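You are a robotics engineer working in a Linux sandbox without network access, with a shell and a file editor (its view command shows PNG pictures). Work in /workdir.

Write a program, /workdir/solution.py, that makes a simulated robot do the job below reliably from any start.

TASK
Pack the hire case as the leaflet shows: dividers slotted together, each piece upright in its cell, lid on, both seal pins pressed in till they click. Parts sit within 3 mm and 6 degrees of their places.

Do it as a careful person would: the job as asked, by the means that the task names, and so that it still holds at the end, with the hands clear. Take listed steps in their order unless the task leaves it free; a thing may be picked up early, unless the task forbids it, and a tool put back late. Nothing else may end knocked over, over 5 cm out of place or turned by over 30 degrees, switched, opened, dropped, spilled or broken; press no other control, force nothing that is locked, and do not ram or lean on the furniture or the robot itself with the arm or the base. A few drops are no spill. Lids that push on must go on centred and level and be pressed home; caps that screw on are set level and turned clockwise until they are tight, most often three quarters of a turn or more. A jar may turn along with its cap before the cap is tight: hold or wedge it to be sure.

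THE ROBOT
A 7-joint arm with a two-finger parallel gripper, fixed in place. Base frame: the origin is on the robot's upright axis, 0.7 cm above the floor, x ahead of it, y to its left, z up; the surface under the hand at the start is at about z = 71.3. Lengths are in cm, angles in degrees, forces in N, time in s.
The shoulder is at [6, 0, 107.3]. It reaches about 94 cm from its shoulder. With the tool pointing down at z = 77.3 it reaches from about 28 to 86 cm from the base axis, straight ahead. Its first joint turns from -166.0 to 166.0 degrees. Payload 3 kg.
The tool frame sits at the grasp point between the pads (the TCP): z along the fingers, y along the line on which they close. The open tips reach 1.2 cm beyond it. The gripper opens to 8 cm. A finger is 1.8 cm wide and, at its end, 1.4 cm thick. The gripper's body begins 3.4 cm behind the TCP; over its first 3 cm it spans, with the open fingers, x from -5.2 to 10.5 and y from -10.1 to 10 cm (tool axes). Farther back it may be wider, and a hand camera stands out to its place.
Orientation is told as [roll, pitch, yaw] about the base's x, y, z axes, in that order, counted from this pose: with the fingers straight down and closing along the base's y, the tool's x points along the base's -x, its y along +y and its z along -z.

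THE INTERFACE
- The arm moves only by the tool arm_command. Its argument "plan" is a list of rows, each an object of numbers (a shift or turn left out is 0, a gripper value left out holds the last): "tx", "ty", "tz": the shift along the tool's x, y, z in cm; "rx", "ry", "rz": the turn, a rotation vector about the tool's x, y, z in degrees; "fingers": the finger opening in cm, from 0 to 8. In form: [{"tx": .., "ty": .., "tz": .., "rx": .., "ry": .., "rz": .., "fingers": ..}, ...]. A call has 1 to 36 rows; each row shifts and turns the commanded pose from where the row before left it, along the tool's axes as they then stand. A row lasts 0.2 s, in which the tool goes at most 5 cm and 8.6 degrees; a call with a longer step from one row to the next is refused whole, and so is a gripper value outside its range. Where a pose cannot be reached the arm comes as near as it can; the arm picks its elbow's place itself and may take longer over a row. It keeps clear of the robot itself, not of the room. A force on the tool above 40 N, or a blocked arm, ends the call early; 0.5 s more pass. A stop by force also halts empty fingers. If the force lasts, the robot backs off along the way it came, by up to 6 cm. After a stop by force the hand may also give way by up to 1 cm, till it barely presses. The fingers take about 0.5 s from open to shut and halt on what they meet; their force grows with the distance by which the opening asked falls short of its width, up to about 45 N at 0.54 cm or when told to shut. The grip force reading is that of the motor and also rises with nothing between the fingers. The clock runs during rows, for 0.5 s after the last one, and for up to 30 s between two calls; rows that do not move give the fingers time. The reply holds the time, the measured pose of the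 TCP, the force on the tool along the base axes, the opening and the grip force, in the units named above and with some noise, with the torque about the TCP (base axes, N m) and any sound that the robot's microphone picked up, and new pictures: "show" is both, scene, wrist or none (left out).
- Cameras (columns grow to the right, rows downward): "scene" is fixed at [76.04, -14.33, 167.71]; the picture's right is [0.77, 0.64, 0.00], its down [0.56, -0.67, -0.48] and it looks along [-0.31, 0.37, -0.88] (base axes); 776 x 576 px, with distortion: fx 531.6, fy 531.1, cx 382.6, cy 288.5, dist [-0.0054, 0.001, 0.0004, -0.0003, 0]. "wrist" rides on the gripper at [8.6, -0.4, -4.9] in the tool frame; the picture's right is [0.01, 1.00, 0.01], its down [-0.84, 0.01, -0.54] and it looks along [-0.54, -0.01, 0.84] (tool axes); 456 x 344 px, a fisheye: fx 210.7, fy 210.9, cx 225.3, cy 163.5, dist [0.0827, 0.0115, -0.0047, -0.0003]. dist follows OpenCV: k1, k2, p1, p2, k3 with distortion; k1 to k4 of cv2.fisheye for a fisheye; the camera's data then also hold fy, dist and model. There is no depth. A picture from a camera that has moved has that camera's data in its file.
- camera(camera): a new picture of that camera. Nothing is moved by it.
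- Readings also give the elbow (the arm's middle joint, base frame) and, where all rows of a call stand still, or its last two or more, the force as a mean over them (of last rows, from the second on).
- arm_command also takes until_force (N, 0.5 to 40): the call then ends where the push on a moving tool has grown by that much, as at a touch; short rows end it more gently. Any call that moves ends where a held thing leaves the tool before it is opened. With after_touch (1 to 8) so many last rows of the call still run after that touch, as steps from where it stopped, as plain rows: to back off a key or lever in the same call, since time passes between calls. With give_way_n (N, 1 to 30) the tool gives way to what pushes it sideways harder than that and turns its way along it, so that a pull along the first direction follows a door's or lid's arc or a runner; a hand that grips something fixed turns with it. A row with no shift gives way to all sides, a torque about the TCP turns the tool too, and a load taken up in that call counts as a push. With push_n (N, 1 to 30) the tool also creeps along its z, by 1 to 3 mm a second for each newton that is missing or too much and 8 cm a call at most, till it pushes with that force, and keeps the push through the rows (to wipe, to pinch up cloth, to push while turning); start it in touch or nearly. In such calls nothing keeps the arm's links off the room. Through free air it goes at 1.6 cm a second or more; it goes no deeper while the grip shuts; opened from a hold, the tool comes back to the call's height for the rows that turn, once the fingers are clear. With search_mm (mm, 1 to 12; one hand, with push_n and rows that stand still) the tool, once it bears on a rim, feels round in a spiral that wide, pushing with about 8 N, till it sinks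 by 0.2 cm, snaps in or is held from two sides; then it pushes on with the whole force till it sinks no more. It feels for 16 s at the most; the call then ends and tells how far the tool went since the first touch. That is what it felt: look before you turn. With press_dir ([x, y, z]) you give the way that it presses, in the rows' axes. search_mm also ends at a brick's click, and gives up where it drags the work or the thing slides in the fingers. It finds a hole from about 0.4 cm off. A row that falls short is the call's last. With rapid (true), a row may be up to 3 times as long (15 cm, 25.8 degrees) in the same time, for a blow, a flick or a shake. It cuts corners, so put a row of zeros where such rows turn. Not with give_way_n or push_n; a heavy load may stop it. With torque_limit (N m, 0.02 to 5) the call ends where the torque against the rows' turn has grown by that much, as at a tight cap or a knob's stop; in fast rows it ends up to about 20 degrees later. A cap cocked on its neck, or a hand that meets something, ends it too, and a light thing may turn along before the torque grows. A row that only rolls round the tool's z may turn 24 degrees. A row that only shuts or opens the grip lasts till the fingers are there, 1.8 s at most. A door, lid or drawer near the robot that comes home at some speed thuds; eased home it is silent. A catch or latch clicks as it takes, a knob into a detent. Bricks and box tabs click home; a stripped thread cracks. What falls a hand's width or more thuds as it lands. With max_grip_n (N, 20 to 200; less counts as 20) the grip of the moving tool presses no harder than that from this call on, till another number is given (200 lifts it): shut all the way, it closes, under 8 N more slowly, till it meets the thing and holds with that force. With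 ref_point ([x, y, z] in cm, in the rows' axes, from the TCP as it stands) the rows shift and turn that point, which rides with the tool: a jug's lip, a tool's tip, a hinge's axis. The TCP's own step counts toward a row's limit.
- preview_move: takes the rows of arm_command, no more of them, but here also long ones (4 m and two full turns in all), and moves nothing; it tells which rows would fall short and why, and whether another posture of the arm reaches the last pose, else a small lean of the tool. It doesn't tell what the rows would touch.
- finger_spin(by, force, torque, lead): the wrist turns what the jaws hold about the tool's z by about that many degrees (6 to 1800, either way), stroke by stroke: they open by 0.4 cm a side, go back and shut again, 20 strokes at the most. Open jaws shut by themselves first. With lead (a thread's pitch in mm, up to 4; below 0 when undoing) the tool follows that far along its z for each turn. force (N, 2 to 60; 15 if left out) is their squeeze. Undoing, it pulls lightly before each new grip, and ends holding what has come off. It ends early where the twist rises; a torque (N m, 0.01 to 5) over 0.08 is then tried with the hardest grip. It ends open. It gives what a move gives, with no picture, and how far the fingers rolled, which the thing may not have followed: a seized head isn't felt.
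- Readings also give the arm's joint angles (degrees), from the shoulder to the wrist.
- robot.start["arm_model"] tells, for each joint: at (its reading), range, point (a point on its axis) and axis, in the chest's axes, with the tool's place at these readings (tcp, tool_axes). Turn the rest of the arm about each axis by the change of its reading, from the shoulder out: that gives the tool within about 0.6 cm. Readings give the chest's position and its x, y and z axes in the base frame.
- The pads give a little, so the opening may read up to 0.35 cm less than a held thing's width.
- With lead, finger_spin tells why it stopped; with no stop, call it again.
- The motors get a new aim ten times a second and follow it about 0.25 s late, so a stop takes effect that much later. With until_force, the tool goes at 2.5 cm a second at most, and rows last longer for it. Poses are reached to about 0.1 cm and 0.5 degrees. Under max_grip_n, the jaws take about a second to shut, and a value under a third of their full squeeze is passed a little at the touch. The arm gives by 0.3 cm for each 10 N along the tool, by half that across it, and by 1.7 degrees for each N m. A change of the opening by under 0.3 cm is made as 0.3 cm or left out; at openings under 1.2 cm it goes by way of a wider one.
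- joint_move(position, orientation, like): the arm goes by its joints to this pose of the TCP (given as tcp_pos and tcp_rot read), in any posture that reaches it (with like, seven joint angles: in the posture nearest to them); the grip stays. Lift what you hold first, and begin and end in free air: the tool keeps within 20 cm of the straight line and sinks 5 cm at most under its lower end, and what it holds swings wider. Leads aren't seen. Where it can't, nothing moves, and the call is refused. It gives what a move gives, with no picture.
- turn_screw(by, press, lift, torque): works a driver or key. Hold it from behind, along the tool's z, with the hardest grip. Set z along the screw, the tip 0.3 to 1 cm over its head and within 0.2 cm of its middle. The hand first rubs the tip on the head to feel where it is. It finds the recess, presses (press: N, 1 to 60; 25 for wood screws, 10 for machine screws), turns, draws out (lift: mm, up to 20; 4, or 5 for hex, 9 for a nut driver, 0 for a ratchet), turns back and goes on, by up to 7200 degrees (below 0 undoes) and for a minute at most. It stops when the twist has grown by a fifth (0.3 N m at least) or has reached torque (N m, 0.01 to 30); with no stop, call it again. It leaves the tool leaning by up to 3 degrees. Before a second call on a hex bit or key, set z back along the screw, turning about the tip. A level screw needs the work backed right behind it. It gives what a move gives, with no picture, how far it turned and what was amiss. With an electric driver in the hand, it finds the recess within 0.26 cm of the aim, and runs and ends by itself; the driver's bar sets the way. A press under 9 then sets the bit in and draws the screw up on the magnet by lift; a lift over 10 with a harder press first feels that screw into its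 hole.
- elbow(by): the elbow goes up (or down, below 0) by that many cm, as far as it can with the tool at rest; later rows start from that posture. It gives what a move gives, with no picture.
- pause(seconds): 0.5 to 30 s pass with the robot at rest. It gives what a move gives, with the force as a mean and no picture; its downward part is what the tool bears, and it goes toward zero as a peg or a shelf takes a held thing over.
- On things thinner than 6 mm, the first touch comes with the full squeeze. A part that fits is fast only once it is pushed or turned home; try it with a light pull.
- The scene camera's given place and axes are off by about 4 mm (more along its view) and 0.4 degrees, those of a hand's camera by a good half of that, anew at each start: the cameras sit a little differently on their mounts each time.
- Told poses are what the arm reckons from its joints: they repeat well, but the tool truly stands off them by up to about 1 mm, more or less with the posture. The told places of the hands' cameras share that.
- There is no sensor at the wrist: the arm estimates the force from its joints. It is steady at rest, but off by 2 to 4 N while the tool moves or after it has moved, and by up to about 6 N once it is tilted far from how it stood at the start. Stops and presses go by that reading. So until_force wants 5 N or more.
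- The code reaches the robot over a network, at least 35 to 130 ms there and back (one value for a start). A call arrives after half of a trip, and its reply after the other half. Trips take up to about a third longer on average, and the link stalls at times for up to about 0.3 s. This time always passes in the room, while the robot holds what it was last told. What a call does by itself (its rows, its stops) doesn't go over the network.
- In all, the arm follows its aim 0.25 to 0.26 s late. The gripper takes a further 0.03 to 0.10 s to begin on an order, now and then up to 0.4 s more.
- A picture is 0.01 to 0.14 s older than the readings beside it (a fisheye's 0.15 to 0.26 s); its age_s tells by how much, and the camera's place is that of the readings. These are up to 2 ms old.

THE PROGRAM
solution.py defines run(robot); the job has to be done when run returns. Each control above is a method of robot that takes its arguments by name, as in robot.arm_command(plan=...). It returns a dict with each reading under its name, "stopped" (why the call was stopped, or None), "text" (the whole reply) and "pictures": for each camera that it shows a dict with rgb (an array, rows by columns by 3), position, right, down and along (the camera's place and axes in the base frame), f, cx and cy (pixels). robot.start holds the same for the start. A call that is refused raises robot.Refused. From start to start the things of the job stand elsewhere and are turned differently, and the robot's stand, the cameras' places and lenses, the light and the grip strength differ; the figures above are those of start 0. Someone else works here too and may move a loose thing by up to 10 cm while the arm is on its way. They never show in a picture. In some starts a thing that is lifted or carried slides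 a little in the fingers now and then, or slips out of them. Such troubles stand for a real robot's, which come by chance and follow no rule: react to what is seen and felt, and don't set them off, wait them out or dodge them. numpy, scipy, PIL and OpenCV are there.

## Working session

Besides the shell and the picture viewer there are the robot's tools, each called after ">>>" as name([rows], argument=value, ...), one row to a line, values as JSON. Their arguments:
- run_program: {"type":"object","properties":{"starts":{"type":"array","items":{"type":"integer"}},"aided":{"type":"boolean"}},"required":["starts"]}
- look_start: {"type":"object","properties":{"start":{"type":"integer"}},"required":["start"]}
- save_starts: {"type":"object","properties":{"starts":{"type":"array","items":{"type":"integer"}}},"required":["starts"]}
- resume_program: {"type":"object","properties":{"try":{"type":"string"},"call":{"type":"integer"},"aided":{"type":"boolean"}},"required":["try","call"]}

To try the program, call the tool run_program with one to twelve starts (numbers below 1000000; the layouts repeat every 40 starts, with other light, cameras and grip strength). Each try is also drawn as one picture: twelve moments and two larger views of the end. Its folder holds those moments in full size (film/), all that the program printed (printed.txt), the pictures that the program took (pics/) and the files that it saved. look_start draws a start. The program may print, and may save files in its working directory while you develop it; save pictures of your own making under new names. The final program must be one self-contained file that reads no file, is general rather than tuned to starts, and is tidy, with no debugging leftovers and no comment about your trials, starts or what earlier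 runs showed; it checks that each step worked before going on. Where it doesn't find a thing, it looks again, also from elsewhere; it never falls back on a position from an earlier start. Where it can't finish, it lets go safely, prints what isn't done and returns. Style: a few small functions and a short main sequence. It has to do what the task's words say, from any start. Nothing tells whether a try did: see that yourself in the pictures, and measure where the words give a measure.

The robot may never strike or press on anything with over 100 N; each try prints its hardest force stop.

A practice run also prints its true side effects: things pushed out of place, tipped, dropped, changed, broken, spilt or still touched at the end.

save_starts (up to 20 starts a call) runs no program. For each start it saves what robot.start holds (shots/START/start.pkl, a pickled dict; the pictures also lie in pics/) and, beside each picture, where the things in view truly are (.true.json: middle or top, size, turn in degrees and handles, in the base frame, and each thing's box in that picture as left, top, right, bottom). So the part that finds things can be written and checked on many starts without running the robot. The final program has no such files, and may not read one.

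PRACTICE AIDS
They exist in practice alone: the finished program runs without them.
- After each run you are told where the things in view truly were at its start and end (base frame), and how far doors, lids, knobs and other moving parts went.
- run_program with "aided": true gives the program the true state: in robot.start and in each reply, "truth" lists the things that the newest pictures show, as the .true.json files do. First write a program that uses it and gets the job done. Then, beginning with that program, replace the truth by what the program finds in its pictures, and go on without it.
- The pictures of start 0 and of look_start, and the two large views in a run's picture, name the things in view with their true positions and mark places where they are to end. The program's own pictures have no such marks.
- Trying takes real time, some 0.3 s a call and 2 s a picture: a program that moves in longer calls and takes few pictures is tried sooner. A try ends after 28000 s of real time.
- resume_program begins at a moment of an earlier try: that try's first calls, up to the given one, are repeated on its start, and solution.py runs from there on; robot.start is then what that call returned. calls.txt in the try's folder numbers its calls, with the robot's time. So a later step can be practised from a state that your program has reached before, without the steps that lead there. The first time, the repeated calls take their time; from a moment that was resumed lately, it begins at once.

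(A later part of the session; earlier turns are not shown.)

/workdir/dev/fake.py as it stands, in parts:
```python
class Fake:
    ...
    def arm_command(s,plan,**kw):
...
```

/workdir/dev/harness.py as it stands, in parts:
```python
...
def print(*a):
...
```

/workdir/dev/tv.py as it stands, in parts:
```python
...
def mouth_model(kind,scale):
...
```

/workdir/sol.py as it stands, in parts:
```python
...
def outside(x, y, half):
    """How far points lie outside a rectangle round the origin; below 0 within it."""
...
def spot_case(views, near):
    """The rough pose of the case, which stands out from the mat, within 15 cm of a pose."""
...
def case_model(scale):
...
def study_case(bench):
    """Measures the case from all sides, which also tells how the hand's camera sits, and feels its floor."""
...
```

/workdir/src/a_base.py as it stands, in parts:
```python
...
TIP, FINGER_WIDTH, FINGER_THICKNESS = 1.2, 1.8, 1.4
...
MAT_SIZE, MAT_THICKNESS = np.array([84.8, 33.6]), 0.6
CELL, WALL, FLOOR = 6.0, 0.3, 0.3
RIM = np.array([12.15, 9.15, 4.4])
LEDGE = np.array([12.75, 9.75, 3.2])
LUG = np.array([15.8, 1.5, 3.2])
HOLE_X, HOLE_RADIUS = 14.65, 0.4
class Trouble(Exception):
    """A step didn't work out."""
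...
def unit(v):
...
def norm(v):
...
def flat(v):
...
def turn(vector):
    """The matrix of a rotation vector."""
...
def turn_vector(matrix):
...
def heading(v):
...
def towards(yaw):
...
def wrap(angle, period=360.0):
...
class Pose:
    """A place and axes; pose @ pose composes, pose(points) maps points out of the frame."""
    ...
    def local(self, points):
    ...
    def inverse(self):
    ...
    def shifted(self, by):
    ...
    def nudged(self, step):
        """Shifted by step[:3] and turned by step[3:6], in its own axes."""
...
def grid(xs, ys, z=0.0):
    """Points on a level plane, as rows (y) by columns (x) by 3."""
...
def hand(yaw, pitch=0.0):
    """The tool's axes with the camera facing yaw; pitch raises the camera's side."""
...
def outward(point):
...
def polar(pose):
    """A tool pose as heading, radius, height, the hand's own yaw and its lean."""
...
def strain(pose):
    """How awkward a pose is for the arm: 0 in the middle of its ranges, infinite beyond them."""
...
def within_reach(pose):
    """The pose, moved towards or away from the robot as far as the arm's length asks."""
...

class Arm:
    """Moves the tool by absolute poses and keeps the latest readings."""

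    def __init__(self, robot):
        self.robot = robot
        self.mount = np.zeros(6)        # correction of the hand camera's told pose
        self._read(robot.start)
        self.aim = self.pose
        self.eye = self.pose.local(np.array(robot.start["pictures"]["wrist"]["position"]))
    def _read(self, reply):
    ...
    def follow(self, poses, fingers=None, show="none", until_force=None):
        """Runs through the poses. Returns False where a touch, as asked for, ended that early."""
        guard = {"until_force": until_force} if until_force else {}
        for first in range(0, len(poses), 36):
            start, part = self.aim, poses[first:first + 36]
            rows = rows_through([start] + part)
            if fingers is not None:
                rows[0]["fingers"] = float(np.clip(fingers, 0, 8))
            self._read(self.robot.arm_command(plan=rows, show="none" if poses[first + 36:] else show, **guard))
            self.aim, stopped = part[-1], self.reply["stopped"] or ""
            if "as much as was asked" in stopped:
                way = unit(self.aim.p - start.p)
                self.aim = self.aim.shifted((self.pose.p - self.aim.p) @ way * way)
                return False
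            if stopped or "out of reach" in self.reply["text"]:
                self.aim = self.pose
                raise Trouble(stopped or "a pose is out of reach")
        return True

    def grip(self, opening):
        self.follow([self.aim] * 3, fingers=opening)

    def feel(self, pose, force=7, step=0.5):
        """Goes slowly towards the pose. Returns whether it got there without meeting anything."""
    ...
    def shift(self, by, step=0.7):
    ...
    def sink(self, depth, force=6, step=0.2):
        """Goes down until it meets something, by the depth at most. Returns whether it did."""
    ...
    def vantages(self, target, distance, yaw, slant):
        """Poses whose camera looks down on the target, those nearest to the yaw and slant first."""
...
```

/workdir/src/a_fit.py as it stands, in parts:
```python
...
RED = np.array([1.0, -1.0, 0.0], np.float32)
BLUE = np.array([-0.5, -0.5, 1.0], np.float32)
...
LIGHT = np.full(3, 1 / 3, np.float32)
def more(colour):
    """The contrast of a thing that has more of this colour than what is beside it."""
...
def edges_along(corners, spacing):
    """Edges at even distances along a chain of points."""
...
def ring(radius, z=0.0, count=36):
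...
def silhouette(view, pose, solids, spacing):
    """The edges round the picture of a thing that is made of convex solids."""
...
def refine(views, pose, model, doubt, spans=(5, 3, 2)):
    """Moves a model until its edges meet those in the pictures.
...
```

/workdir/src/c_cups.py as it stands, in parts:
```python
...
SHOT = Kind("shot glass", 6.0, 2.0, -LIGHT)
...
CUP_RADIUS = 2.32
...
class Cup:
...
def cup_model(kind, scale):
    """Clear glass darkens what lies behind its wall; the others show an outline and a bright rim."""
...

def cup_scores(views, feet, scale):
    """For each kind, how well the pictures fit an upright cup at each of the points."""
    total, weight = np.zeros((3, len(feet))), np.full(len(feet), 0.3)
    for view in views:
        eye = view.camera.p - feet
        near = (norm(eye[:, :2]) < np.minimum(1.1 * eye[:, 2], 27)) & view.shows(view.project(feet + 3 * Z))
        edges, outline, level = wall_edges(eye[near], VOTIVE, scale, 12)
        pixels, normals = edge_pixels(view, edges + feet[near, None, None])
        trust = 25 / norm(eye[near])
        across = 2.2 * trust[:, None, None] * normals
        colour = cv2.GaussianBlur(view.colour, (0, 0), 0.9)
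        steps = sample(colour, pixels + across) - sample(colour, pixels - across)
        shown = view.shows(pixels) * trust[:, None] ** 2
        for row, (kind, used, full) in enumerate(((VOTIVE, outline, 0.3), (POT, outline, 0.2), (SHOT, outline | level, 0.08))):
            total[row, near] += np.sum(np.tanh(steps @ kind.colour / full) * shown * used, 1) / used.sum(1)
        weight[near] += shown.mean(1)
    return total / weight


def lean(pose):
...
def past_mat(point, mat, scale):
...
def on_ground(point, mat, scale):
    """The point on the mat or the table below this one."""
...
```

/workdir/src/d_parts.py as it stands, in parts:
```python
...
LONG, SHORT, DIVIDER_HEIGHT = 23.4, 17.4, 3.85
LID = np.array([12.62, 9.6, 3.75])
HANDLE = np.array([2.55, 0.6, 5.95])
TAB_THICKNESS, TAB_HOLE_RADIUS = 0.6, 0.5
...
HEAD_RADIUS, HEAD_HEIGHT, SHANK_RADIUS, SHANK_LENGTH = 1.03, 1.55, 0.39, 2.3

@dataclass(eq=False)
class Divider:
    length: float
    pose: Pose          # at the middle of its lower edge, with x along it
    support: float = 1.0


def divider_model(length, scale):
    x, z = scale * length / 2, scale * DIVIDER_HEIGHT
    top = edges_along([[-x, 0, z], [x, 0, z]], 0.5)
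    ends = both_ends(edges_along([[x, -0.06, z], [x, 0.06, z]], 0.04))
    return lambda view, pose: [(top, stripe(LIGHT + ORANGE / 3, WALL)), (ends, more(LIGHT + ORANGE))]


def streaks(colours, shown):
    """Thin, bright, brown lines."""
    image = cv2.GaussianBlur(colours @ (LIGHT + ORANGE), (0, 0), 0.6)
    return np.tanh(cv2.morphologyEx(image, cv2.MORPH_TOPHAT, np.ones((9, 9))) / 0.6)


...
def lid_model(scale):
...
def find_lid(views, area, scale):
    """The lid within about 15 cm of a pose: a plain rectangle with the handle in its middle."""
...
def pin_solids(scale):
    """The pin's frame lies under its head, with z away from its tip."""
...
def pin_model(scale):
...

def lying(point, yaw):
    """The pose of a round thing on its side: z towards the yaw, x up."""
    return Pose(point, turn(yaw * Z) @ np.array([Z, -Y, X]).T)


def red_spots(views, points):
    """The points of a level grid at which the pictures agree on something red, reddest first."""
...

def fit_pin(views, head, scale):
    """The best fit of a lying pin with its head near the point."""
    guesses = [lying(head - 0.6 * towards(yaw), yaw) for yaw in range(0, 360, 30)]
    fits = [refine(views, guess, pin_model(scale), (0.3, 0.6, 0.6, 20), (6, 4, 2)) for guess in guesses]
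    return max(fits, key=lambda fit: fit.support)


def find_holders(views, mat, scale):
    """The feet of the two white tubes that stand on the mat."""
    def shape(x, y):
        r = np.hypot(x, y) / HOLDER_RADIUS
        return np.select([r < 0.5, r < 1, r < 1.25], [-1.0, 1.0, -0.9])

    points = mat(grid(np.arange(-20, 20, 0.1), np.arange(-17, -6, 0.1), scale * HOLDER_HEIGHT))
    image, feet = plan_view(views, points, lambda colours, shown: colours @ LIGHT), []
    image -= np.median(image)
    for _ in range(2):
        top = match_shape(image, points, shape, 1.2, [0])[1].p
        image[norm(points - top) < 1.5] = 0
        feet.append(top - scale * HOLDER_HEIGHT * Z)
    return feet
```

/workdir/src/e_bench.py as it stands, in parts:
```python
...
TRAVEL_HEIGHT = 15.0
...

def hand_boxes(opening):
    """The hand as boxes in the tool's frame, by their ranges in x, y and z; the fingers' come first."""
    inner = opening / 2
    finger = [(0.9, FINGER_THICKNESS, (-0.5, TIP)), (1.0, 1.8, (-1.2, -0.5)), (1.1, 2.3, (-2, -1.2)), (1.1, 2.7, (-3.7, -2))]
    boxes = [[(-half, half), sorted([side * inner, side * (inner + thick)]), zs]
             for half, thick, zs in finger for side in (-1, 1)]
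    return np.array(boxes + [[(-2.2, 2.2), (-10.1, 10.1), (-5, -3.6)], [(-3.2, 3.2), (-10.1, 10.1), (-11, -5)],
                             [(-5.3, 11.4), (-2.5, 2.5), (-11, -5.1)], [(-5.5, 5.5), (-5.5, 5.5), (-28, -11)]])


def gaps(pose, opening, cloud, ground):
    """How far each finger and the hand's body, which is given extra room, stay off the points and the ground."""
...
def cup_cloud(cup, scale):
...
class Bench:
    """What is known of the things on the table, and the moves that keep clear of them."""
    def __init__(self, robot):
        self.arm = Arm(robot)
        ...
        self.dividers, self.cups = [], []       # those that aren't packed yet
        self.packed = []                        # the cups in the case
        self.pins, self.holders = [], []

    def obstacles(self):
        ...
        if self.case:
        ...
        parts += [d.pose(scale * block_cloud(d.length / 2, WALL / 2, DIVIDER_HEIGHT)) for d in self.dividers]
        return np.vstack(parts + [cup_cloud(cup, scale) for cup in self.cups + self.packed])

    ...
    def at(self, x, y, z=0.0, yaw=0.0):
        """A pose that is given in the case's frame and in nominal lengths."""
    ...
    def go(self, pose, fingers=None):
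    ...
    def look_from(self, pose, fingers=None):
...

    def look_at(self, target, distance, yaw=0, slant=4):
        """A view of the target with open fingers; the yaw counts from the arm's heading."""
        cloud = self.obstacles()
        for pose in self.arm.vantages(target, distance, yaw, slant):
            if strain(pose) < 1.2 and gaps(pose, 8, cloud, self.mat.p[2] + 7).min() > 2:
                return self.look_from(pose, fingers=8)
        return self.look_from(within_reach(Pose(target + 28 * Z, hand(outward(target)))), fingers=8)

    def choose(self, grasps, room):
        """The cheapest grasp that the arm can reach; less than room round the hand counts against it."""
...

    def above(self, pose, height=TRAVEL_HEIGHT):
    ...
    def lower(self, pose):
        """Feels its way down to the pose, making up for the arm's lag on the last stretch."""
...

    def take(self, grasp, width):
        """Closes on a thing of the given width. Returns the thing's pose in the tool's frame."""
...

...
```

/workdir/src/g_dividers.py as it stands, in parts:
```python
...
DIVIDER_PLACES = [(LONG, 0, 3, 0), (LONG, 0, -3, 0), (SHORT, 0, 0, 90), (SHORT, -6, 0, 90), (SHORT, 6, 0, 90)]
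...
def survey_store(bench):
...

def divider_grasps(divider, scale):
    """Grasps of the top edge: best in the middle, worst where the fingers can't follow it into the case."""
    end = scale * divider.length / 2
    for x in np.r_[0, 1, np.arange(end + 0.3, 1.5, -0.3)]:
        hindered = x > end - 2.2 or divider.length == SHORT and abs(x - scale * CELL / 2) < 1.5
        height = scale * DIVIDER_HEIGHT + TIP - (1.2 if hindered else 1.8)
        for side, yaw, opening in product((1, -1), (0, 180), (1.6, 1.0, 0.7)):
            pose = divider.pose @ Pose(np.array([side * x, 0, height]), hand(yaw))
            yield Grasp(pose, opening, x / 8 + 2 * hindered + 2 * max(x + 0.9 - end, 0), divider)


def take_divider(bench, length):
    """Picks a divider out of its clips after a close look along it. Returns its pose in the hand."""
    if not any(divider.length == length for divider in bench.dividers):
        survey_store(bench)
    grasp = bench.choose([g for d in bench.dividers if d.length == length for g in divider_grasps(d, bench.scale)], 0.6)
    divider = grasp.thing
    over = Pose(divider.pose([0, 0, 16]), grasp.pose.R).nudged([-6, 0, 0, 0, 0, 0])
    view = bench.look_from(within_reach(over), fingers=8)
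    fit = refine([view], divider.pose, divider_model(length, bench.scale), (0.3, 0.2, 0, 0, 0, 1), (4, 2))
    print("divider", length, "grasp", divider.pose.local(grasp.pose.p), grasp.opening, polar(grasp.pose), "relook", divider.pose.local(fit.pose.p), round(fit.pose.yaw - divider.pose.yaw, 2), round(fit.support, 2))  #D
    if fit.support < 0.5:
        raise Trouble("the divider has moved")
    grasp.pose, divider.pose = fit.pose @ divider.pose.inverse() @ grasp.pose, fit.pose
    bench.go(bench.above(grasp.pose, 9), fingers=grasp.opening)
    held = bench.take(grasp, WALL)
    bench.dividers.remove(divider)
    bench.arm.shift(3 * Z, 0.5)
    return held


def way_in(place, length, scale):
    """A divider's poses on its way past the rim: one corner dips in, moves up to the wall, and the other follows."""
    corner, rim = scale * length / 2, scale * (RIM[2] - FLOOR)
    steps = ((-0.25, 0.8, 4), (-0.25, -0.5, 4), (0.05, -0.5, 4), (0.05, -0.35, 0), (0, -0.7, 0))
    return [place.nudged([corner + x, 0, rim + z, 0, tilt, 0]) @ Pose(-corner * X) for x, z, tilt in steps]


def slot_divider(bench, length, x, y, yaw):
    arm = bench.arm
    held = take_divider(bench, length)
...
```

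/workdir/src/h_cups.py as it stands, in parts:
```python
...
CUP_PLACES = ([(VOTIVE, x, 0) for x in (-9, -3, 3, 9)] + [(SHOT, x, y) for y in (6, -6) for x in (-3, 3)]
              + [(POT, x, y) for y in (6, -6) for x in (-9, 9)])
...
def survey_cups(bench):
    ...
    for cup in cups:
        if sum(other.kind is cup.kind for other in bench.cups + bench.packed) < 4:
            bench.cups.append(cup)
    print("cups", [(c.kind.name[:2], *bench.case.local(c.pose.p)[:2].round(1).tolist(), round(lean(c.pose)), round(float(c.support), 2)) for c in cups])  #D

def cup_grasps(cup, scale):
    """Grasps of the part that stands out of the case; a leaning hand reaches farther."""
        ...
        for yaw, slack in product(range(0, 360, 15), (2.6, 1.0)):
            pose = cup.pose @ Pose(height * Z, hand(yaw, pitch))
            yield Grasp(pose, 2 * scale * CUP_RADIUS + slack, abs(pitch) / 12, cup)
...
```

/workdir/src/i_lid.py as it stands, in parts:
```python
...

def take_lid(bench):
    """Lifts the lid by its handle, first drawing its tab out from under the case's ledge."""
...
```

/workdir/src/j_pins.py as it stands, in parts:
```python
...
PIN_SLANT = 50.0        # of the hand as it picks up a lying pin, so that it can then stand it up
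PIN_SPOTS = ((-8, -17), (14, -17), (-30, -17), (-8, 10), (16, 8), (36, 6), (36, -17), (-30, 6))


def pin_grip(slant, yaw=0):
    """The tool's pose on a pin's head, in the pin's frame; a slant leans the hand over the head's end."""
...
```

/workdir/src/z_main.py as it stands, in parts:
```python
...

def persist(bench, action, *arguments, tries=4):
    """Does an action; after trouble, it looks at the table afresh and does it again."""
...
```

```bash
cd /workdir && cat > dev/sub.py <<'E'
def sub(p,a,b,n=1):
    p='/workdir/src/'+p if '/' not in p else p
    s=open(p).read(); assert a in s,(p,a); open(p,'w').write(s.replace(a,b,n))
def cut(p,a,b,new):
    """replaces from a up to (not including) b; b None = the end"""
    p='/workdir/src/'+p; s=open(p).read(); i=s.index(a); j=len(s) if b is None else s.index(b,i+1); open(p,'w').write(s[:i]+new+s[j:])
E
python3 - <<'E'
exec(open('/workdir/dev/sub.py').read())
sub('a_base.py',"CELL, WALL, FLOOR = 6.0, 0.3, 0.3","CELL, WALL, FLOOR = 6.0, 0.3, 0.4")
sub('a_base.py','''    def grip(self, opening):
        self.follow([self.aim] * 3, fingers=opening)
''','''    def grip(self, *openings):
        """Moves the fingers through the openings, one for each row."""
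        rows = [{"fingers": float(min(opening, 8))} for opening in openings + openings[-1:] * 2]
        self._read(self.robot.arm_command(plan=rows))
        self._check_stop()

    def close_on(self, width):
        """Comes up to a thing of this width before squeezing it, so that the pads don't strike it."""
        near = width + 0.05
        self.grip(*np.arange(near, self.opening - 0.3, 0.6)[::-1], near, near, squeeze(width))

    def _check_stop(self):
        if self.reply["stopped"] or "out of reach" in self.reply["text"]:
            self.aim = self.pose
            raise Trouble(self.reply["stopped"] or "a pose is out of reach")
''')
sub('a_base.py','''            self.aim, stopped = part[-1], self.reply["stopped"] or ""
            if "as much as was asked" in stopped:''','''            self.aim = part[-1]
            if "as much as was asked" in (self.reply["stopped"] or ""):''')
sub('a_base.py','''            if stopped or "out of reach" in self.reply["text"]:
                self.aim = self.pose
                raise Trouble(stopped or "a pose is out of reach")
''','''            self._check_stop()
''')
sub('a_base.py','class Arm:','''def squeeze(width):
    """The opening to ask for in order to hold a thing of this width."""
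    return max(0.4 * width - 0.1, 0.03)


class Arm:''')
sub('c_cups.py','def cup_scores','''def mouth_model(kind, scale):
    """A packed cup as seen from straight above."""
    rings = [(2.32, LIGHT + BLUE)] if kind is SHOT else [(2.4, kind.colour + LIGHT / 2), (2.0, -LIGHT)]
    parts = [(scale * edges_along(ring(radius, kind.height - 0.06), 0.3), more(colour)) for radius, colour in rings]
    return lambda view, pose: parts


def cup_scores''')
open('src/a_fit.py','a').write('''

def best_fit(views, guesses, model, doubt, spans):
    return max((refine(views, guess, model, doubt, spans) for guess in guesses), key=lambda fit: fit.support)
''')
cut('d_parts.py','def fit_pin','def find_holders','''def fit_pin(views, head, mat, scale):
    """The best fit of a lying pin with its head near the point. On the mat's edge it may slope."""
    uneven = abs(past_mat(head, mat, scale)) < 3
    head = on_ground(head, mat, scale) + scale * Z
    guesses = [lying(head - 0.6 * towards(yaw), yaw) for yaw in range(0, 360, 30)]
    return best_fit(views, guesses, pin_model(scale), (0.1 * uneven, 0.6, 0.6, 20, 10 * uneven), (6, 4, 2))


''')
cut('e_bench.py','@dataclass\nclass Grasp','def hand_boxes','''@dataclass
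class Grasp:
    frame: Pose         # the thing's pose
    grip: Pose          # the tool's pose in that frame
    width: float
    slack: float        # by how much the fingers open wider
    cost: float = 0.0
    thing: object = None

    @property
    def pose(self):
        return self.frame @ self.grip

    @property
    def opening(self):
        return self.width + self.slack


''')
sub('e_bench.py','''        self.packed = []                        # the cups in the case
''','''        self.packed = set()                     # the kinds and cells of the cups in the case
        self.held = None                        # the grasp of what is in the hand
''')
sub('e_bench.py',"        return np.vstack(parts + [cup_cloud(cup, scale) for cup in self.cups + self.packed])","""        cups = self.cups + [Cup(kind, self.at(x, y, FLOOR)) for kind, x, y in self.packed]
        return np.vstack(parts + [cup_cloud(cup, scale) for cup in cups])""")
cut('e_bench.py','    def look_at','    def choose','''    def look_at(self, target, distance, yaw=0, slant=4):
        """A view of the target, with the fingers out of the way; the yaw counts from the arm's heading."""
        cloud, fingers = self.obstacles(), None if self.held else 8
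        for pose in self.arm.vantages(target, distance, yaw, slant):
            if strain(pose) < 1.2 and gaps(pose, 8, cloud, self.mat.p[2] + 7).min() > 2:
                return self.look_from(pose, fingers)
        return self.look_from(within_reach(Pose(target + 28 * Z, hand(outward(target)))), fingers)

''')
cut('e_bench.py','    def take',None,'''    def take(self, grasp):
        """Goes down on a thing from above and closes on it."""
        arm = self.arm
        if not self.lower(grasp.pose) and arm.pose.p[2] > grasp.pose.p[2] + 0.35:
            raise Trouble("something is in the hand's way")
        self.held = grasp
        arm.close_on(grasp.width)
        if not self.holding() or arm.opening > 1.1 * grasp.width + 0.15:
            raise Trouble("the fingers missed")
        error = grasp.pose.inverse() @ arm.pose
        kept = Pose(error.p * [1, 0, 1], turn(turn_vector(error.R) * Y))    # the pads square up the rest
        self.held = replace(grasp, grip=grasp.grip @ kept)

    def holding(self):
        return self.arm.opening > squeeze(self.held.width) + 0.1

    def load(self):
        """The pose of the thing in the hand."""
        return self.arm.pose @ self.held.grip.inverse()

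    def set_down(self, place, gap=0.4, force=6):
        """Lowers the thing in the hand until it rests. Returns how far over its place that is."""
        if self.lower((place @ self.held.grip).shifted(gap * Z)):
            self.arm.sink(gap + 0.8, force, 0.15)
        print("  down", place.local(self.load().p), turn_vector(place.R.T @ self.load().R), self.arm.opening)  #D
        return self.load().p[2] - place.p[2]

    def release(self, slack=1.2):
        width, self.held = max(self.held.width, self.arm.opening), None
        self.arm.grip(width + min(slack, 0.4), width + slack)
        self.arm.shift(3 * Z)

    def let_go(self):
        """Puts what is still in the hand back where it came from, and raises the hand."""
        if self.held and self.holding() and norm(self.arm.pose.p - self.held.pose.p) > 0.5:
            self.go(self.above(self.held.pose, 12))
            self.set_down(self.held.frame)
        if self.held:
            self.release(self.held.slack)
        self.go(self.above(self.arm.aim, max(TRAVEL_HEIGHT, self.arm.aim.p[2] - self.mat.p[2])))

    def track_case(self, views):
        """Updates the case's pose; where the views don't show it at its place, looks for it from higher up."""
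        model = case_model(self.scale)
        fit = refine(views, self.case, model, (0.3, 0.3, 0, 0, 0, 1), (5, 3, 2))
        if norm(fit.pose.p - self.case.p) > 0.12 or fit.support < 0.45: print("  track", self.case.local(fit.pose.p), round(fit.pose.yaw - self.case.yaw, 2), round(fit.support, 2))  #D
        if fit.support < 0.35:
            views = views + [self.look_at(self.case.p, 36), self.look_at(self.case.p, 28, 90)]
            fit = best_fit(views, [self.case, spot_case(views[-2:], self.case)], model, (1, 1, 0, 0, 0, 3), (8, 5, 3, 2))
        if fit.support < 0.35:
            raise Trouble("the case isn't to be seen")
        self.case = fit.pose
''')
cut('g_dividers.py','def divider_grasps',None,'''def divider_grasps(divider, scale):
    """Grasps of the top edge: best near the middle, worst where the fingers can't follow it into the case."""
    end = scale * divider.length / 2
    for x in np.r_[0, np.arange(end + 0.3, 0.5, -0.3)]:
        at_slot = abs(wrap(x - end, scale * CELL) - scale * WALL) < 1.5
        hindered = x > end - 2.2 or at_slot and divider.length == SHORT
        cost = x / 8 + 2 * hindered + at_slot + 2 * max(x + FINGER_WIDTH / 2 - end, 0)
        height = scale * DIVIDER_HEIGHT + TIP - (1.2 if hindered else 1.8)
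        for side, yaw, slack in product((1, -1), (0, 180), (1.3, 0.7, 0.45)):
            grip = Pose(np.array([side * x, 0, height]), hand(yaw))
            yield Grasp(divider.pose, grip, WALL, slack, cost + 0.3 / slack, divider)


def take_divider(bench, length):
    """Picks a divider out of its clips after a close look along it."""
    if not any(divider.length == length for divider in bench.dividers):
        survey_store(bench)
    dividers = [divider for divider in bench.dividers if divider.length == length]
    if not dividers:
        raise Trouble("no such divider stands ready")
    grasp = bench.choose([grasp for divider in dividers for grasp in divider_grasps(divider, bench.scale)], 0.6)
    over = Pose(grasp.frame([0, 0, 16]), grasp.pose.R).nudged([-6, 0, 0, 0, 0, 0])
    view = bench.look_from(within_reach(over), fingers=8)
    fit = refine([view], grasp.frame, divider_model(length, bench.scale), (0.3, 0.2, 0, 0, 0, 1), (4, 2))
    print("divider", length, "grasp", grasp.grip.p, grasp.opening, "relook", grasp.frame.local(fit.pose.p), round(fit.support, 2))  #D
    if fit.support < 0.5:
        raise Trouble("the divider has moved")
    grasp.frame = fit.pose
    bench.go(bench.above(grasp.pose, 9), fingers=grasp.opening)
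    bench.take(grasp)
    bench.dividers.remove(grasp.thing)
    bench.arm.shift(3 * Z, 0.5)


def way_in(place, length, scale):
    """A divider's poses on its way past the rim: one corner dips in, moves up to the wall, and the other follows."""
    corner, rim = scale * length / 2, scale * (RIM[2] - FLOOR)
    steps = ((-0.25, 0.8, 4), (-0.25, -0.5, 4), (0.05, -0.5, 4), (0.05, -0.35, 0), (0, -0.7, 0))
    return [place.nudged([corner + x, 0, rim + z, 0, tilt, 0]) @ Pose(-corner * X) for x, z, tilt in steps]


def insert_divider(bench, length, x, y, yaw):
    """Lowers the divider in the hand into the case. Returns how far over its place it came to rest."""
    arm, grip = bench.arm, bench.held.grip
    yaw = min((yaw, yaw + 180), key=lambda angle: strain(bench.at(x, y, FLOOR, angle) @ grip))
    bench.track_case([bench.look_from(Pose(bench.case([0, 0, 17]), bench.at(x, y, 0, yaw).R @ grip.R))])
    place = bench.at(x, y, FLOOR, yaw)
    first, *others = [pose @ grip for pose in way_in(place, length, bench.scale)]
    bench.go(first.shifted(3 * Z))
    bench.lower(first)
    lag = flat(arm.aim.p - first.p)
    for pose in others:
        if not arm.feel(pose.shifted(lag), 6, 0.25): print("  caught", place.local(bench.load().p))  #D
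    arm.sink(RIM[2])
    print("  down", place.local(bench.load().p), turn_vector(place.R.T @ bench.load().R), arm.opening)  #D
    return bench.load().p[2] - place.p[2]


def bring_divider(bench, length, x, y, yaw):
    take_divider(bench, length)
    if not any(insert_divider(bench, length, x, y, yaw) < 1.7 for _ in range(2)):
        raise Trouble("the divider doesn't go in")
    bench.release()


def divider_is_in(bench, length, x, y, yaw):
    """Looks at a divider's place from above and from the side, and presses it down where it stands proud."""
    top = bench.at(x, y, FLOOR + DIVIDER_HEIGHT, yaw)
    facing = wrap(top.yaw + 90 - outward(top.p) - 45, 180) + 45
    views = [bench.look_at(top.p, 19, facing, slant) for slant in (3, 32)]
    bench.track_case(views)
    place = bench.at(x, y, FLOOR, yaw)
    fit = best_fit(views, [place.shifted(z * Z) for z in (0, 0.8, 1.6)], divider_model(length, bench.scale),
                   (0.2, 0.2, 0.5, 0, 3, 1), (5, 3, 2))
    print("  seen", place.local(fit.pose.p), turn_vector(place.R.T @ fit.pose.R), round(fit.support, 2))  #D
    return fit.support > 0.5


def pack_dividers(bench):
    for place in DIVIDER_PLACES:
        persist(bench, bring_divider, divider_is_in, *place)
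''')
cut('h_cups.py','        if sum(other.kind','    print("cups"','''        kinds = [other.kind for other in bench.cups] + [kind for kind, _, _ in bench.packed]
        if kinds.count(cup.kind) < 4:
            bench.cups.append(cup)
''')
cut('h_cups.py','            pose = cup.pose @',None,'''            yield Grasp(cup.pose, Pose(height * Z, hand(yaw, pitch)), 2 * scale * CUP_RADIUS, slack, abs(pitch) / 12, cup)


def take_cup(bench, kind):
    """Picks the handiest cup of a kind after a close look."""
    if not any(cup.kind is kind for cup in bench.cups):
        survey_cups(bench)
    cups = [cup for cup in bench.cups if cup.kind is kind]
    if not cups:
        raise Trouble(f"no {kind.name} stands ready")
    grasp = bench.choose([grasp for cup in cups for grasp in cup_grasps(cup, bench.scale)], 1.2)
    view = bench.look_from(bench.above(grasp.pose, 13), fingers=grasp.opening)
    fit = refine([view], grasp.frame, cup_model(kind, bench.scale), (0.3, 0.3), (5, 3, 2))
    print(kind.name, bench.case.local(grasp.frame.p), round(lean(grasp.frame)), "grasp", polar(grasp.pose)[[1, 3, 4, 5]].round(), grasp.slack, "relook", (fit.pose.p - grasp.frame.p)[:2], round(fit.support, 2))  #D
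    if fit.support < 0.35 or norm(fit.pose.p - grasp.frame.p) > 0.6:
        raise Trouble(f"the {kind.name} has moved")
    bench.take(replace(grasp, frame=fit.pose))
    bench.cups.remove(grasp.thing)
    bench.arm.shift(2 * Z)


def diagonal(bench, grasp, foot):
    """The grasp, moved to a cup in a cell and turned so that the fingers come between its neighbours."""
    across = heading(grasp.grip.R[:, 1]) - bench.case.yaw
    frames = [Pose(foot + 0.3 * Z, turn((yaw - across) * Z)) for yaw in (45, 135, 225, 315)]
    best = bench.choose([replace(grasp, frame=frame, slack=1.2) for frame in frames], 1.0)
    return replace(best, frame=Pose(foot, best.frame.R))


def bring_cup(bench, kind, x, y):
    take_cup(bench, kind)
    put = diagonal(bench, bench.held, bench.at(x, y, FLOOR).p)
    bench.look_from(bench.above(put.pose, 13))
    if bench.set_down(put.frame) > 2:
        raise Trouble(f"the {kind.name} doesn't go into its cell")
    bench.release()


def cup_is_in(bench, kind, x, y):
    """Looks into a cell and centres the cup that stands there."""
    for tolerance in (0.17, 0.17, 0.2, 0.23, 0.28):
        view = bench.look_at(bench.at(x, y, kind.height).p, 14, polar(bench.arm.aim)[3], 0)
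        bench.track_case([view])
        cell = bench.at(x, y, FLOOR)
        guesses = [cell] + [cell.shifted(0.45 * towards(yaw)) for yaw in range(0, 360, 60)]
        fit = best_fit([view], guesses, mouth_model(kind, bench.scale), (0.3, 0.3), (4, 3, 2))
        print("  seen", cell.local(fit.pose.p)[:2], round(fit.support, 2))  #D
        if fit.support < 0.58:
            return False
        bench.packed.add((kind, x, y))
        if norm(fit.pose.p - cell.p) < tolerance:
            return True
        grasp = diagonal(bench, next(cup_grasps(Cup(kind, fit.pose), bench.scale)), fit.pose.p)
        bench.go(grasp.pose.shifted(4 * Z), fingers=grasp.opening)
        bench.take(grasp)
        bench.set_down(Pose(cell.p, grasp.frame.R))
        bench.release()
    raise Trouble(f"the {kind.name} doesn't stay in the middle of its cell")


def pack_cups(bench):
    for place in CUP_PLACES:
        persist(bench, bring_cup, cup_is_in, *place)
''')
cut('i_lid.py','def take_lid',None,'''def lid_grasps(lid, scale):
    """Grasps of the handle by its sides or, less good, by its ends."""
    for yaw, pitch in product((0, 90, 180, 270), (0, 12, -12, 24, 36)):
        grip = Pose((scale * (LID[2] + 0.5) + TIP) * Z, hand(yaw, pitch))
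        by_ends = yaw in (90, 270)
        yield Grasp(lid, grip, 2 * scale * HANDLE[0 if by_ends else 1], 2.4, abs(pitch) / 12 + 4 * by_ends)


def take_lid(bench):
    """Lifts the lid by its handle, first drawing its tab out from under the case's ledge."""
    arm, scale = bench.arm, bench.scale
    area = Pose(flat(bench.lid.p) + bench.mat.p[2] * Z)
    views = [bench.look_at(area([0, 0, 4]), distance, yaw) for distance, yaw in ((32, 70), (25, 0))]
    fit = find_lid(views, area, scale)
    print("lid", bench.case.local(fit.pose.p), round(wrap(fit.pose.yaw - bench.case.yaw, 180)), round(lean(fit.pose), 1), round(fit.support, 2))  #D
    if fit.support < 0.4:
        raise Trouble("the lid isn't to be seen")
    bench.lid = fit.pose
    grasp = bench.choose(lid_grasps(fit.pose, scale), 0.3)
    views.append(bench.look_from(bench.above(grasp.pose, 15), fingers=8))
    fit = refine(views, fit.pose, lid_model(scale), (0.3, 0.3, 0.1, 0.5, 0.5, 1), (3, 2))
    if refine(views[-1:], fit.pose, lid_model(scale), (0.1, 0.1), (2,)).support < 0.4:
        raise Trouble("the lid has moved")
    bench.go(bench.above(grasp.pose, 11), fingers=grasp.opening)
    bench.take(replace(grasp, frame=fit.pose))
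    for step in (0.8 * Z, 3 * unit(flat(fit.pose.p - bench.case.p)), 4 * Z):
        arm.feel(within_reach(arm.aim.shifted(step)), 10)
    bench.go(bench.above(arm.aim, 20))


def bring_lid(bench):
    bench.track_case([bench.look_at(bench.case([0, 0, 4]), 22, yaw) for yaw in (-80, 80)])
    take_lid(bench)
    places = [bench.at(0, 0, LEDGE[2], yaw) for yaw in (0, 180)]
    place = min(places, key=lambda place: abs(wrap(place.yaw - bench.load().yaw)) / 90 + strain(place @ bench.held.grip))
    seated = place @ bench.held.grip
    bench.look_from(bench.above(seated, 20))
    bench.go(seated.shifted(7 * Z))
    if bench.set_down(place, 1.6, 12) > 0.7:
        raise Trouble("the lid doesn't go on")
    bench.release(2.4)


def lid_is_on(bench):
    place = bench.at(0, 0, LEDGE[2])
    views = [bench.look_at(bench.case([0, 0, 6]), 22, yaw) for yaw in (90, 0)]
    fit = refine(views, place, lid_model(bench.scale), (0.3, 0.3, 0.3, 2, 2, 1), (5, 3, 2))
    print("  lid on", place.local(fit.pose.p), turn_vector(place.R.T @ fit.pose.R), round(fit.support, 2))  #D
    if fit.support > 0.55:
        bench.lid = fit.pose
    return fit.support > 0.55 and norm(fit.pose.p - place.p) < 0.5 and lean(fit.pose) < 1.8


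def close_case(bench):
    persist(bench, bring_lid, lid_is_on)
''')
cut('j_pins.py','def pin_grip',None,'''def pin_grip(slant):
    """The tool's pose on a pin's head, in the pin's frame; a slant leans the hand over the head's end."""
    return Pose(np.array([0.5 + abs(slant) / 500, 0, 0.75 + slant / 140]), lying(X, 0).R.T @ hand(0, slant))


def pin_grasps(pin, scale):
    """Grasps of a loose pin from all sides, each centred on what comes between the pads."""
    points = pin(np.vstack(pin_solids(scale) + [ring(SHANK_RADIUS, z, 6) for z in np.arange(-2, 0, 0.3)]))
    head = pin([0, 0, 0.6])
    for aside, pitch in product(range(0, 360, 15), (0, 15, -15, 30)):
        yaw = heading(pin.R[:, 2]) + aside
        x, y, _ = Pose(head, turn(yaw * Z)).local(points).T
        low, high = np.percentile(y[np.abs(x) < FINGER_WIDTH / 2 + 0.2], [0, 100])
        pose = Pose(head + (low + high) / 2 * towards(yaw + 90) + (0.5 + abs(pitch) / 150) * Z, hand(yaw, pitch))
        cost = abs(wrap(aside, 90)) / 20 + abs(wrap(aside, 180)) / 60 + abs(pitch) / 20
        for slack in (1.6, 0.8):
            yield Grasp(pin, pin.inverse() @ pose, high - low, slack, cost)


def examine_pin(bench, head):
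    """The pose of the pin whose head is near the point, from two close views, or None."""
    views = [bench.look_at(head, 18, yaw, 14) for yaw in (-20, 100)]
    spots = red_spots(views, head + grid(*[np.arange(-4, 4, 0.2)] * 2))
    if not len(spots):
        return None
    fit = fit_pin(views, min(spots, key=lambda spot: norm(spot - head)), bench.mat, bench.scale)
    print("pin", bench.case.local(fit.pose.p), round(wrap(heading(fit.pose.R[:, 2]) - bench.case.yaw)), round(lean(fit.pose)), round(fit.support, 2))  #D
    return fit.pose if fit.support > 0.45 else None


def search_pin(bench):
    """Looks over the table until it finds a loose pin."""
    for x, y in PIN_SPOTS:
        views = [bench.look_at(bench.at(x, y).p, 27)]
        bench.holders = bench.holders or find_holders(views, bench.mat, bench.scale)
        spots = red_spots(views, bench.at(x, y)(grid(*[np.arange(-17, 17, 0.25)] * 2, 1.0)))
        for head in spots[outside(*bench.case.local(spots).T[:2], bench.scale * LUG) > 1][:3]:
            pin = examine_pin(bench, head)
            if pin:
                return pin
    raise Trouble("no loose pin is to be seen")


def lay_out_pin(bench):
    """Moves a pin to the cleared end of the mat, with its head towards the case. Returns the head's place."""
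    bench.pins = [search_pin(bench)]
    grasp = bench.choose(pin_grasps(bench.pins[0], bench.scale), 0.6)
    print("  grasp", grasp.grip.p, polar(grasp.pose), round(grasp.width, 1), grasp.slack, round(grasp.cost, 1))  #D
    bench.go(bench.above(grasp.pose, 10), fingers=grasp.opening)
    bench.take(grasp)
    bench.pins = []
    bench.arm.shift(3 * Z)
    laid = lying(bench.at(30, -6, HEAD_RADIUS).p, bench.case.yaw + 180)
    bench.go(bench.above(laid @ bench.held.grip, 6))
    bench.set_down(laid)
    bench.release()
    return laid([0, 0, HEAD_HEIGHT / 2])


def take_pin(bench):
    pin = examine_pin(bench, lay_out_pin(bench))
    if not pin:
        raise Trouble("the pin isn't where it was laid")
    grasp = Grasp(pin, pin_grip(PIN_SLANT), 2 * bench.scale * HEAD_RADIUS, 3.0)
    view = bench.look_from(grasp.pose.shifted(5 * Z), fingers=grasp.opening)
    fit = refine([view], pin, pin_model(bench.scale), (0, 0.3, 0.3, 5), (5, 3, 2))
    print("  relook", pin.local(fit.pose.p), turn_vector(pin.R.T @ fit.pose.R), round(fit.support, 2))  #D
    if fit.support < 0.5:
        raise Trouble("the pin has moved")
    bench.take(replace(grasp, frame=fit.pose))
    bench.arm.shift(3 * Z)


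def bring_pin(bench, side):
    """Stands a pin in the hole of a tab, with the hand leaning away from the case."""
    take_pin(bench)
    seats = [(bench.at(side * HOLE_X, 0, TAB_TOP + 1, 90 - 90 * side + by), abs(by) / 30) for by in (0, 15, -15, 30, -30)]
    put = bench.choose([replace(bench.held, frame=seat, slack=0, cost=cost) for seat, cost in seats], 0.3)
    view = bench.look_from(put.pose.shifted(8 * Z))
    fit = refine([view], bench.load(), pin_model(bench.scale), (0.2, 0.05, 0.2, 1, 3), (5, 3, 2))
    print("  in hand", bench.load().local(fit.pose([0, 0, -2.3])) + 2.3 * Z, turn_vector(bench.load().R.T @ fit.pose.R), round(fit.support, 2), polar(put.pose))  #D
    if bench.set_down(put.frame.shifted(-bench.scale * Z), SHANK_LENGTH + 0.3, 9) > 1.2:
        raise Trouble("the pin doesn't go into its hole")
    bench.release(2)


def pin_is_in(bench, side):
    """Looks whether a pin stands in the tab, and presses it home with shut fingers."""
    arm = bench.arm
    seat = bench.at(side * HOLE_X, 0, TAB_TOP, 90 - 90 * side)
    view = bench.look_at(seat.p, 16, wrap(seat.yaw + 180 - outward(seat.p) - 45) + 45 + 20 * -side, 25)
    fit = best_fit([view], [seat.shifted(z * Z) for z in (0, 0.8)], head_model(bench.scale), (0.2, 0.2, 0.4), (5, 3, 2))
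    print("  seen", seat.local(fit.pose.p), round(fit.support, 2))  #D
    if fit.support < 0.5:
        return False
    home = min((seat @ Pose((bench.scale * HEAD_HEIGHT + TIP) * Z, hand(yaw)) for yaw in (0, 180)), key=strain)
    bench.go(home.shifted(5 * Z), fingers=0)
    bench.lower(home.shifted(1.4 * Z))
    arm.sink(2.8, 30, 0.15)
    clicked, left = "snap" in str(arm.reply.get("heard")), arm.pose.p[2] - home.p[2]
    print("  pressed", home.local(arm.pose.p), arm.reply.get("heard"), arm.reply["stopped"])  #D
    arm.shift(4 * Z)
    if not clicked and left > 0.15:
        raise Trouble("the pin doesn't click home")
    return left > -0.6


def seal_case(bench):
    for side in (-1, 1):
        persist(bench, bring_pin, pin_is_in, side)
''')
sub('j_pins.py',"PIN_SPOTS =","TAB_TOP = LUG[2] + TAB_THICKNESS\nPIN_SPOTS =")
sub('d_parts.py','def lying(','''def head_model(scale):
    return lambda view, pose: [(silhouette(view, pose, pin_solids(scale)[:1], 0.2), more(RED))]


def lying(''')
cut('z_main.py','def persist',None,'''def persist(bench, bring, is_in, *place, tries=10):
    """Brings a part to its place until it is seen to be there. After trouble, it looks at everything afresh."""
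    missing, reason = True, "the part isn't seen in its place"
    for _ in range(tries):
        try:
            if missing:
                bring(bench, *place)
            if is_in(bench, *place):
                return
            missing = True
        except Trouble as trouble:
            print("TROUBLE", trouble)  #D
            missing, reason = False, trouble
            bench.let_go()
        bench.dividers, bench.cups, bench.pins = [], [], []
    raise Trouble(reason)


def run(robot):
    bench = Bench(robot)
    study_case(bench)
    pack_dividers(bench)
    pack_cups(bench)
    close_case(bench)
    seal_case(bench)
    bench.look_at(bench.case([0, 0, 4]), 30)
    print("DONE")  #D
''')
E
dev/mk.sh dev/harness.py
```

```text
(no output)
```

>>> run_program(starts=[0,4,5,6], aided=true)

```text
start 0: the program ran to its end; ended at 1062 s after 457 calls; force stops 0; side effects: none; picture: runs/014_start0/film.png
truly, at the start (base frame, cm): long divider middle [15.4, 44.8, 73.8], turned 135.0 degrees; long divider middle [17.2, 46.6, 73.8], turned 135.0 degrees; short divider middle [10.0, 39.5, 73.8], turned 135.0 degrees; short divider middle [12.3, 39.4, 73.8], turned 135.0 degrees; short divider middle [13.6, 43.1, 73.8], turned 135.0 degrees; shot glass middle [24.2, 20.6, 74.5], turned -178.0 degrees; shot glass middle [32.1, 12.3, 74.5], turned 31.0 degrees; shot glass middle [72.3, 13.3, 74.8], turned 153.0 degrees; shot glass middle [62.0, 34.0, 74.5], turned 35.0 degrees; votive glass middle [58.7, -12.7, 74.1], turned -154.0 degrees; votive glass middle [76.4, 5.2, 74.1], turned -153.0 degrees; votive glass middle [65.1, 25.0, 74.7], turned -31.0 degrees; votive glass middle [47.6, 8.6, 74.7], turned 37.0 degrees;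 sauce pot middle [51.0, -1.2, 74.6], turned 104.0 degrees; sauce pot middle [62.8, -6.5, 74.3], turned 109.0 degrees; sauce pot middle [59.1, 12.3, 74.6], turned 93.0 degrees
truly, at the end (base frame, cm): long divider middle [46.3, 33.9, 74.1], turned 135.0 degrees; long divider middle [42.2, 29.9, 74.1], turned 135.0 degrees; short divider middle [40.2, 36.0, 74.1], turned 45.0 degrees; short divider middle [48.3, 27.9, 74.1], turned 45.0 degrees; short divider middle [44.2, 31.9, 74.1], turned 45.0 degrees; shot glass middle [42.2, 25.8, 75.2], turned -158.0 degrees; shot glass middle [38.1, 29.9, 75.2], turned 47.0 degrees; shot glass middle [50.4, 33.9, 75.2], turned -177.0 degrees; shot glass middle [46.4, 38.1, 75.2], turned 50.0 degrees; votive glass middle [38.0, 38.0, 75.1], turned -100.0 degrees; votive glass middle [50.4, 25.8, 75.1], turned -122.0 degrees; votive glass middle [46.2, 29.9, 75.1], turned -16.0 degrees; votive glass middle [42.2, 33.9, 75.1], turned 67.0 degrees; sauce pot middle [42.1, 42.1, 75.0], turned 149.0 degrees; sauce pot middle [34.0, 34.1, 75.0], turned 156.0 degrees; sauce pot middle [54.4, 29.9, 75.0], turned 122.0 degrees
cpu 18 calls 458 pics 115

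start 4: the program ran to its end; ended at 937 s after 390 calls; force stops 0; side effects: none; picture: runs/014_start4/film.png
truly, at the start (base frame, cm): long divider middle [16.2, 61.5, 74.4], turned 137.0 degrees; long divider middle [18.7, 63.7, 74.4], turned 136.0 degrees; short divider middle [11.7, 56.4, 74.4], turned 136.0 degrees; short divider middle [13.5, 58.2, 74.4], turned 136.0 degrees; short divider middle [15.4, 58.9, 74.4], turned 136.0 degrees; shot glass middle [57.9, 13.0, 75.4], turned 19.0 degrees; shot glass middle [62.8, 6.5, 74.9], turned 54.0 degrees; shot glass middle [68.1, 31.7, 75.4], turned -29.0 degrees; shot glass middle [54.9, 61.0, 74.9], turned 2.0 degrees; votive glass middle [45.6, 23.6, 75.3], turned 108.0 degrees; votive glass middle [58.4, 26.9, 75.3], turned 11.0 degrees; votive glass middle [80.1, 36.8, 75.1], turned -59.0 degrees; votive glass middle [77.3, 21.0, 74.8], turned -164.0 degrees; sauce pot middle [51.6, 18.7, 75.3], turned 84.0 degrees; sauce pot middle [43.1, 32.4, 75.3], turned -112.0 degrees; sauce pot middle [63.8, 38.1, 75.3], turned -45.0 degrees
truly, at the end (base frame, cm): long divider middle [44.2, 47.5, 74.8], turned 137.0 degrees; long divider middle [48.2, 51.7, 74.8], turned 137.0 degrees; short divider middle [46.2, 49.6, 74.8], turned 47.0 degrees; short divider middle [42.0, 53.6, 74.8], turned 47.0 degrees; short divider middle [50.5, 45.6, 74.8], turned 47.0 degrees; shot glass middle [52.4, 51.8, 75.8], turned 36.0 degrees; shot glass middle [40.0, 47.3, 75.8], turned 101.0 degrees; shot glass middle [48.1, 55.8, 75.8], turned -13.0 degrees; shot glass middle [44.3, 43.3, 75.8], turned 19.0 degrees; votive glass middle [48.3, 47.7, 75.7], turned 110.0 degrees; votive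 glass middle [44.1, 51.5, 75.7], turned 27.0 degrees; votive glass middle [52.7, 43.5, 75.7], turned -27.0 degrees; votive glass middle [39.8, 55.6, 75.7], turned -133.0 degrees; sauce pot middle [48.5, 39.4, 75.6], turned 116.0 degrees; sauce pot middle [35.9, 51.2, 75.6], turned -110.0 degrees; sauce pot middle [56.7, 47.7, 75.6], turned -28.0 degrees
Traceback (most recent call last):
  File "solution.py", line 1553, in run
    _run(_Spy(robot))
    ~~~~^^^^^^^^^^^^^
  File "solution.py", line 1525, in run
    seal_case(bench)
    ~~~~~~~~~^^^^^^^
  File "solution.py", line 1496, in seal_case
    persist(bench, bring_pin, pin_is_in, side)
    ~~~~~~~^^^^^^^^^^^^^^^^^^^^^^^^^^^^^^^^^^^
  File "solution.py", line 1516, in persist
    raise Trouble(reason)
<run_path>.Trouble: the hand has no room

cpu 18 calls 391 pics 128

start 5: the program ran to its end; ended at 1995 s after 994 calls; force stops 0; side effects: none; picture: runs/014_start5/film.png
truly, at the start (base frame, cm): long divider middle [17.5, 59.8, 74.5], turned 136.0 degrees; long divider middle [19.3, 61.7, 74.5], turned 136.0 degrees; short divider middle [13.8, 52.0, 74.5], turned 130.0 degrees; short divider middle [13.9, 56.0, 74.5], turned -50.0 degrees; short divider middle [14.9, 59.2, 74.5], turned 133.0 degrees; shot glass middle [63.1, 34.7, 75.6], turned -172.0 degrees; shot glass middle [41.4, 25.1, 75.6], turned 41.0 degrees; shot glass middle [69.4, 42.7, 75.6], turned -135.0 degrees; shot glass middle [77.9, 17.7, 75.0], turned 139.0 degrees; votive glass middle [28.9, 36.2, 75.5], turned 45.0 degrees; votive glass middle [65.9, 24.5, 75.5], turned -29.0 degrees; votive glass middle [74.3, 36.5, 75.5], turned 157.0 degrees; votive glass middle [84.1, 28.1, 75.5], turned -85.0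 degrees; sauce pot middle [66.0, 9.1, 75.4], turned 144.0 degrees; sauce pot middle [68.8, 17.6, 75.4], turned -39.0 degrees; sauce pot middle [74.3, 23.1, 75.4], turned 67.0 degrees
truly, at the end (base frame, cm): long divider middle [45.0, 44.3, 74.9], turned 139.0 degrees; long divider middle [48.9, 48.8, 74.9], turned 139.0 degrees; short divider middle [51.5, 42.6, 74.9], turned 49.0 degrees; short divider middle [42.4, 50.4, 74.9], turned -131.0 degrees; short divider middle [46.9, 46.6, 74.9], turned 49.0 degrees; shot glass middle [41.3, 44.0, 75.9], turned -152.0 degrees; shot glass middle [53.3, 49.4, 75.9], turned 61.0 degrees; shot glass middle [48.8, 53.3, 75.9], turned -116.0 degrees; shot glass middle [77.9, 17.7, 75.0], turned 139.0 degrees; votive glass middle [44.8, 49.1, 75.8], turned 33.0 degrees; votive glass middle [49.3, 44.8, 75.8], turned -40.0 degrees; votive glass middle [40.3, 52.8, 75.8], turned 175.0 degrees; votive glass middle [54.1, 40.8, 75.8], turned -145.0 degrees; sauce pot middle [66.0, 9.1, 75.4], turned 144.0 degrees; sauce pot middle [68.7, 17.6, 75.4], turned -39.0 degrees; sauce pot middle [74.2, 23.1, 75.4], turned 67.0 degrees
Traceback (most recent call last):
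  File "solution.py", line 1553, in run
    _run(_Spy(robot))
    ~~~~^^^^^^^^^^^^^
  File "solution.py", line 1523, in run
    pack_cups(bench)
    ~~~~~~~~~^^^^^^^
  File "solution.py", line 1318, in pack_cups
    persist(bench, bring_cup, cup_is_in, *place)
    ~~~~~~~^^^^^^^^^^^^^^^^^^^^^^^^^^^^^^^^^^^^^
  File "solution.py", line 1516, in persist
    raise Trouble(reason)
<run_path>.Trouble: the shot glass doesn't stay in the middle of its cell

cpu 50 calls 995 pics 183

start 6: the program ran to its end; ended at 311 s after 128 calls; force stops 0; side effects: none; picture: runs/014_start6/film.png
truly, at the start (base frame, cm): long divider middle [7.5, 49.3, 74.0], turned 138.0 degrees; long divider middle [9.3, 51.3, 74.0], turned 138.0 degrees; short divider middle [0.7, 43.0, 74.0], turned 137.0 degrees; short divider middle [3.9, 45.3, 74.0], turned 138.0 degrees; short divider middle [5.7, 47.3, 74.0], turned 138.0 degrees; shot glass middle [41.4, 4.0, 74.8], turned -110.0 degrees; shot glass middle [55.4, 5.9, 75.1], turned -141.0 degrees; shot glass middle [70.3, 21.8, 75.1], turned 105.0 degrees; shot glass middle [58.5, 30.4, 75.1], turned 174.0 degrees; votive glass middle [59.6, -3.6, 74.7], turned 58.0 degrees; votive glass middle [29.3, 19.8, 75.0], turned 11.0 degrees; votive glass middle [68.7, 10.3, 75.0], turned -4.0 degrees; votive glass middle [36.9, 13.7, 75.0], turned 72.0 degrees; sauce pot middle [70.1, 28.9, 74.6], turned -170.0 degrees; sauce pot middle [48.2, -1.7, 74.7], turned 64.0 degrees; sauce pot middle [54.9, 21.9, 74.9], turned -122.0 degrees
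truly, at the end (base frame, cm): long divider middle [40.8, 39.7, 74.4], turned 138.0 degrees; long divider middle [36.7, 35.1, 74.4], turned 138.0 degrees; short divider middle [0.7, 43.0, 74.0], turned 137.0 degrees; short divider middle [38.8, 37.5, 74.4], turned 48.0 degrees; short divider middle [34.1, 41.5, 74.4], turned 48.0 degrees; shot glass middle [41.4, 4.0, 74.8], turned -110.0 degrees; shot glass middle [55.4, 5.9, 75.1], turned -141.0 degrees; shot glass middle [70.3, 21.8, 75.1], turned 105.0 degrees; shot glass middle [58.5, 30.4, 75.1], turned 174.0 degrees; votive glass middle [59.6, -3.6, 74.7], turned 58.0 degrees; votive glass middle [29.3, 19.8, 75.0], turned 11.0 degrees; votive glass middle [68.7, 10.3, 75.0], turned -4.0 degrees; votive glass middle [36.9, 13.7, 75.0], turned 72.0 degrees; sauce pot middle [70.1, 28.9, 74.6], turned -170.0 degrees; sauce pot middle [48.2, -1.7, 74.7], turned 64.0 degrees; sauce pot middle [54.9, 21.9, 74.9], turned -122.0 degrees
Traceback (most recent call last):
  File "solution.py", line 1553, in run
    _run(_Spy(robot))
    ~~~~^^^^^^^^^^^^^
  File "solution.py", line 1522, in run
    pack_dividers(bench)
    ~~~~~~~~~~~~~^^^^^^^
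  File "solution.py", line 1227, in pack_dividers
    persist(bench, bring_divider, divider_is_in, *place)
    ~~~~~~~^^^^^^^^^^^^^^^^^^^^^^^^^^^^^^^^^^^^^^^^^^^^^
  File "solution.py", line 1516, in persist
    raise Trouble(reason)
<run_path>.Trouble: no such divider stands ready

cpu 8 calls 129 pics 56
```

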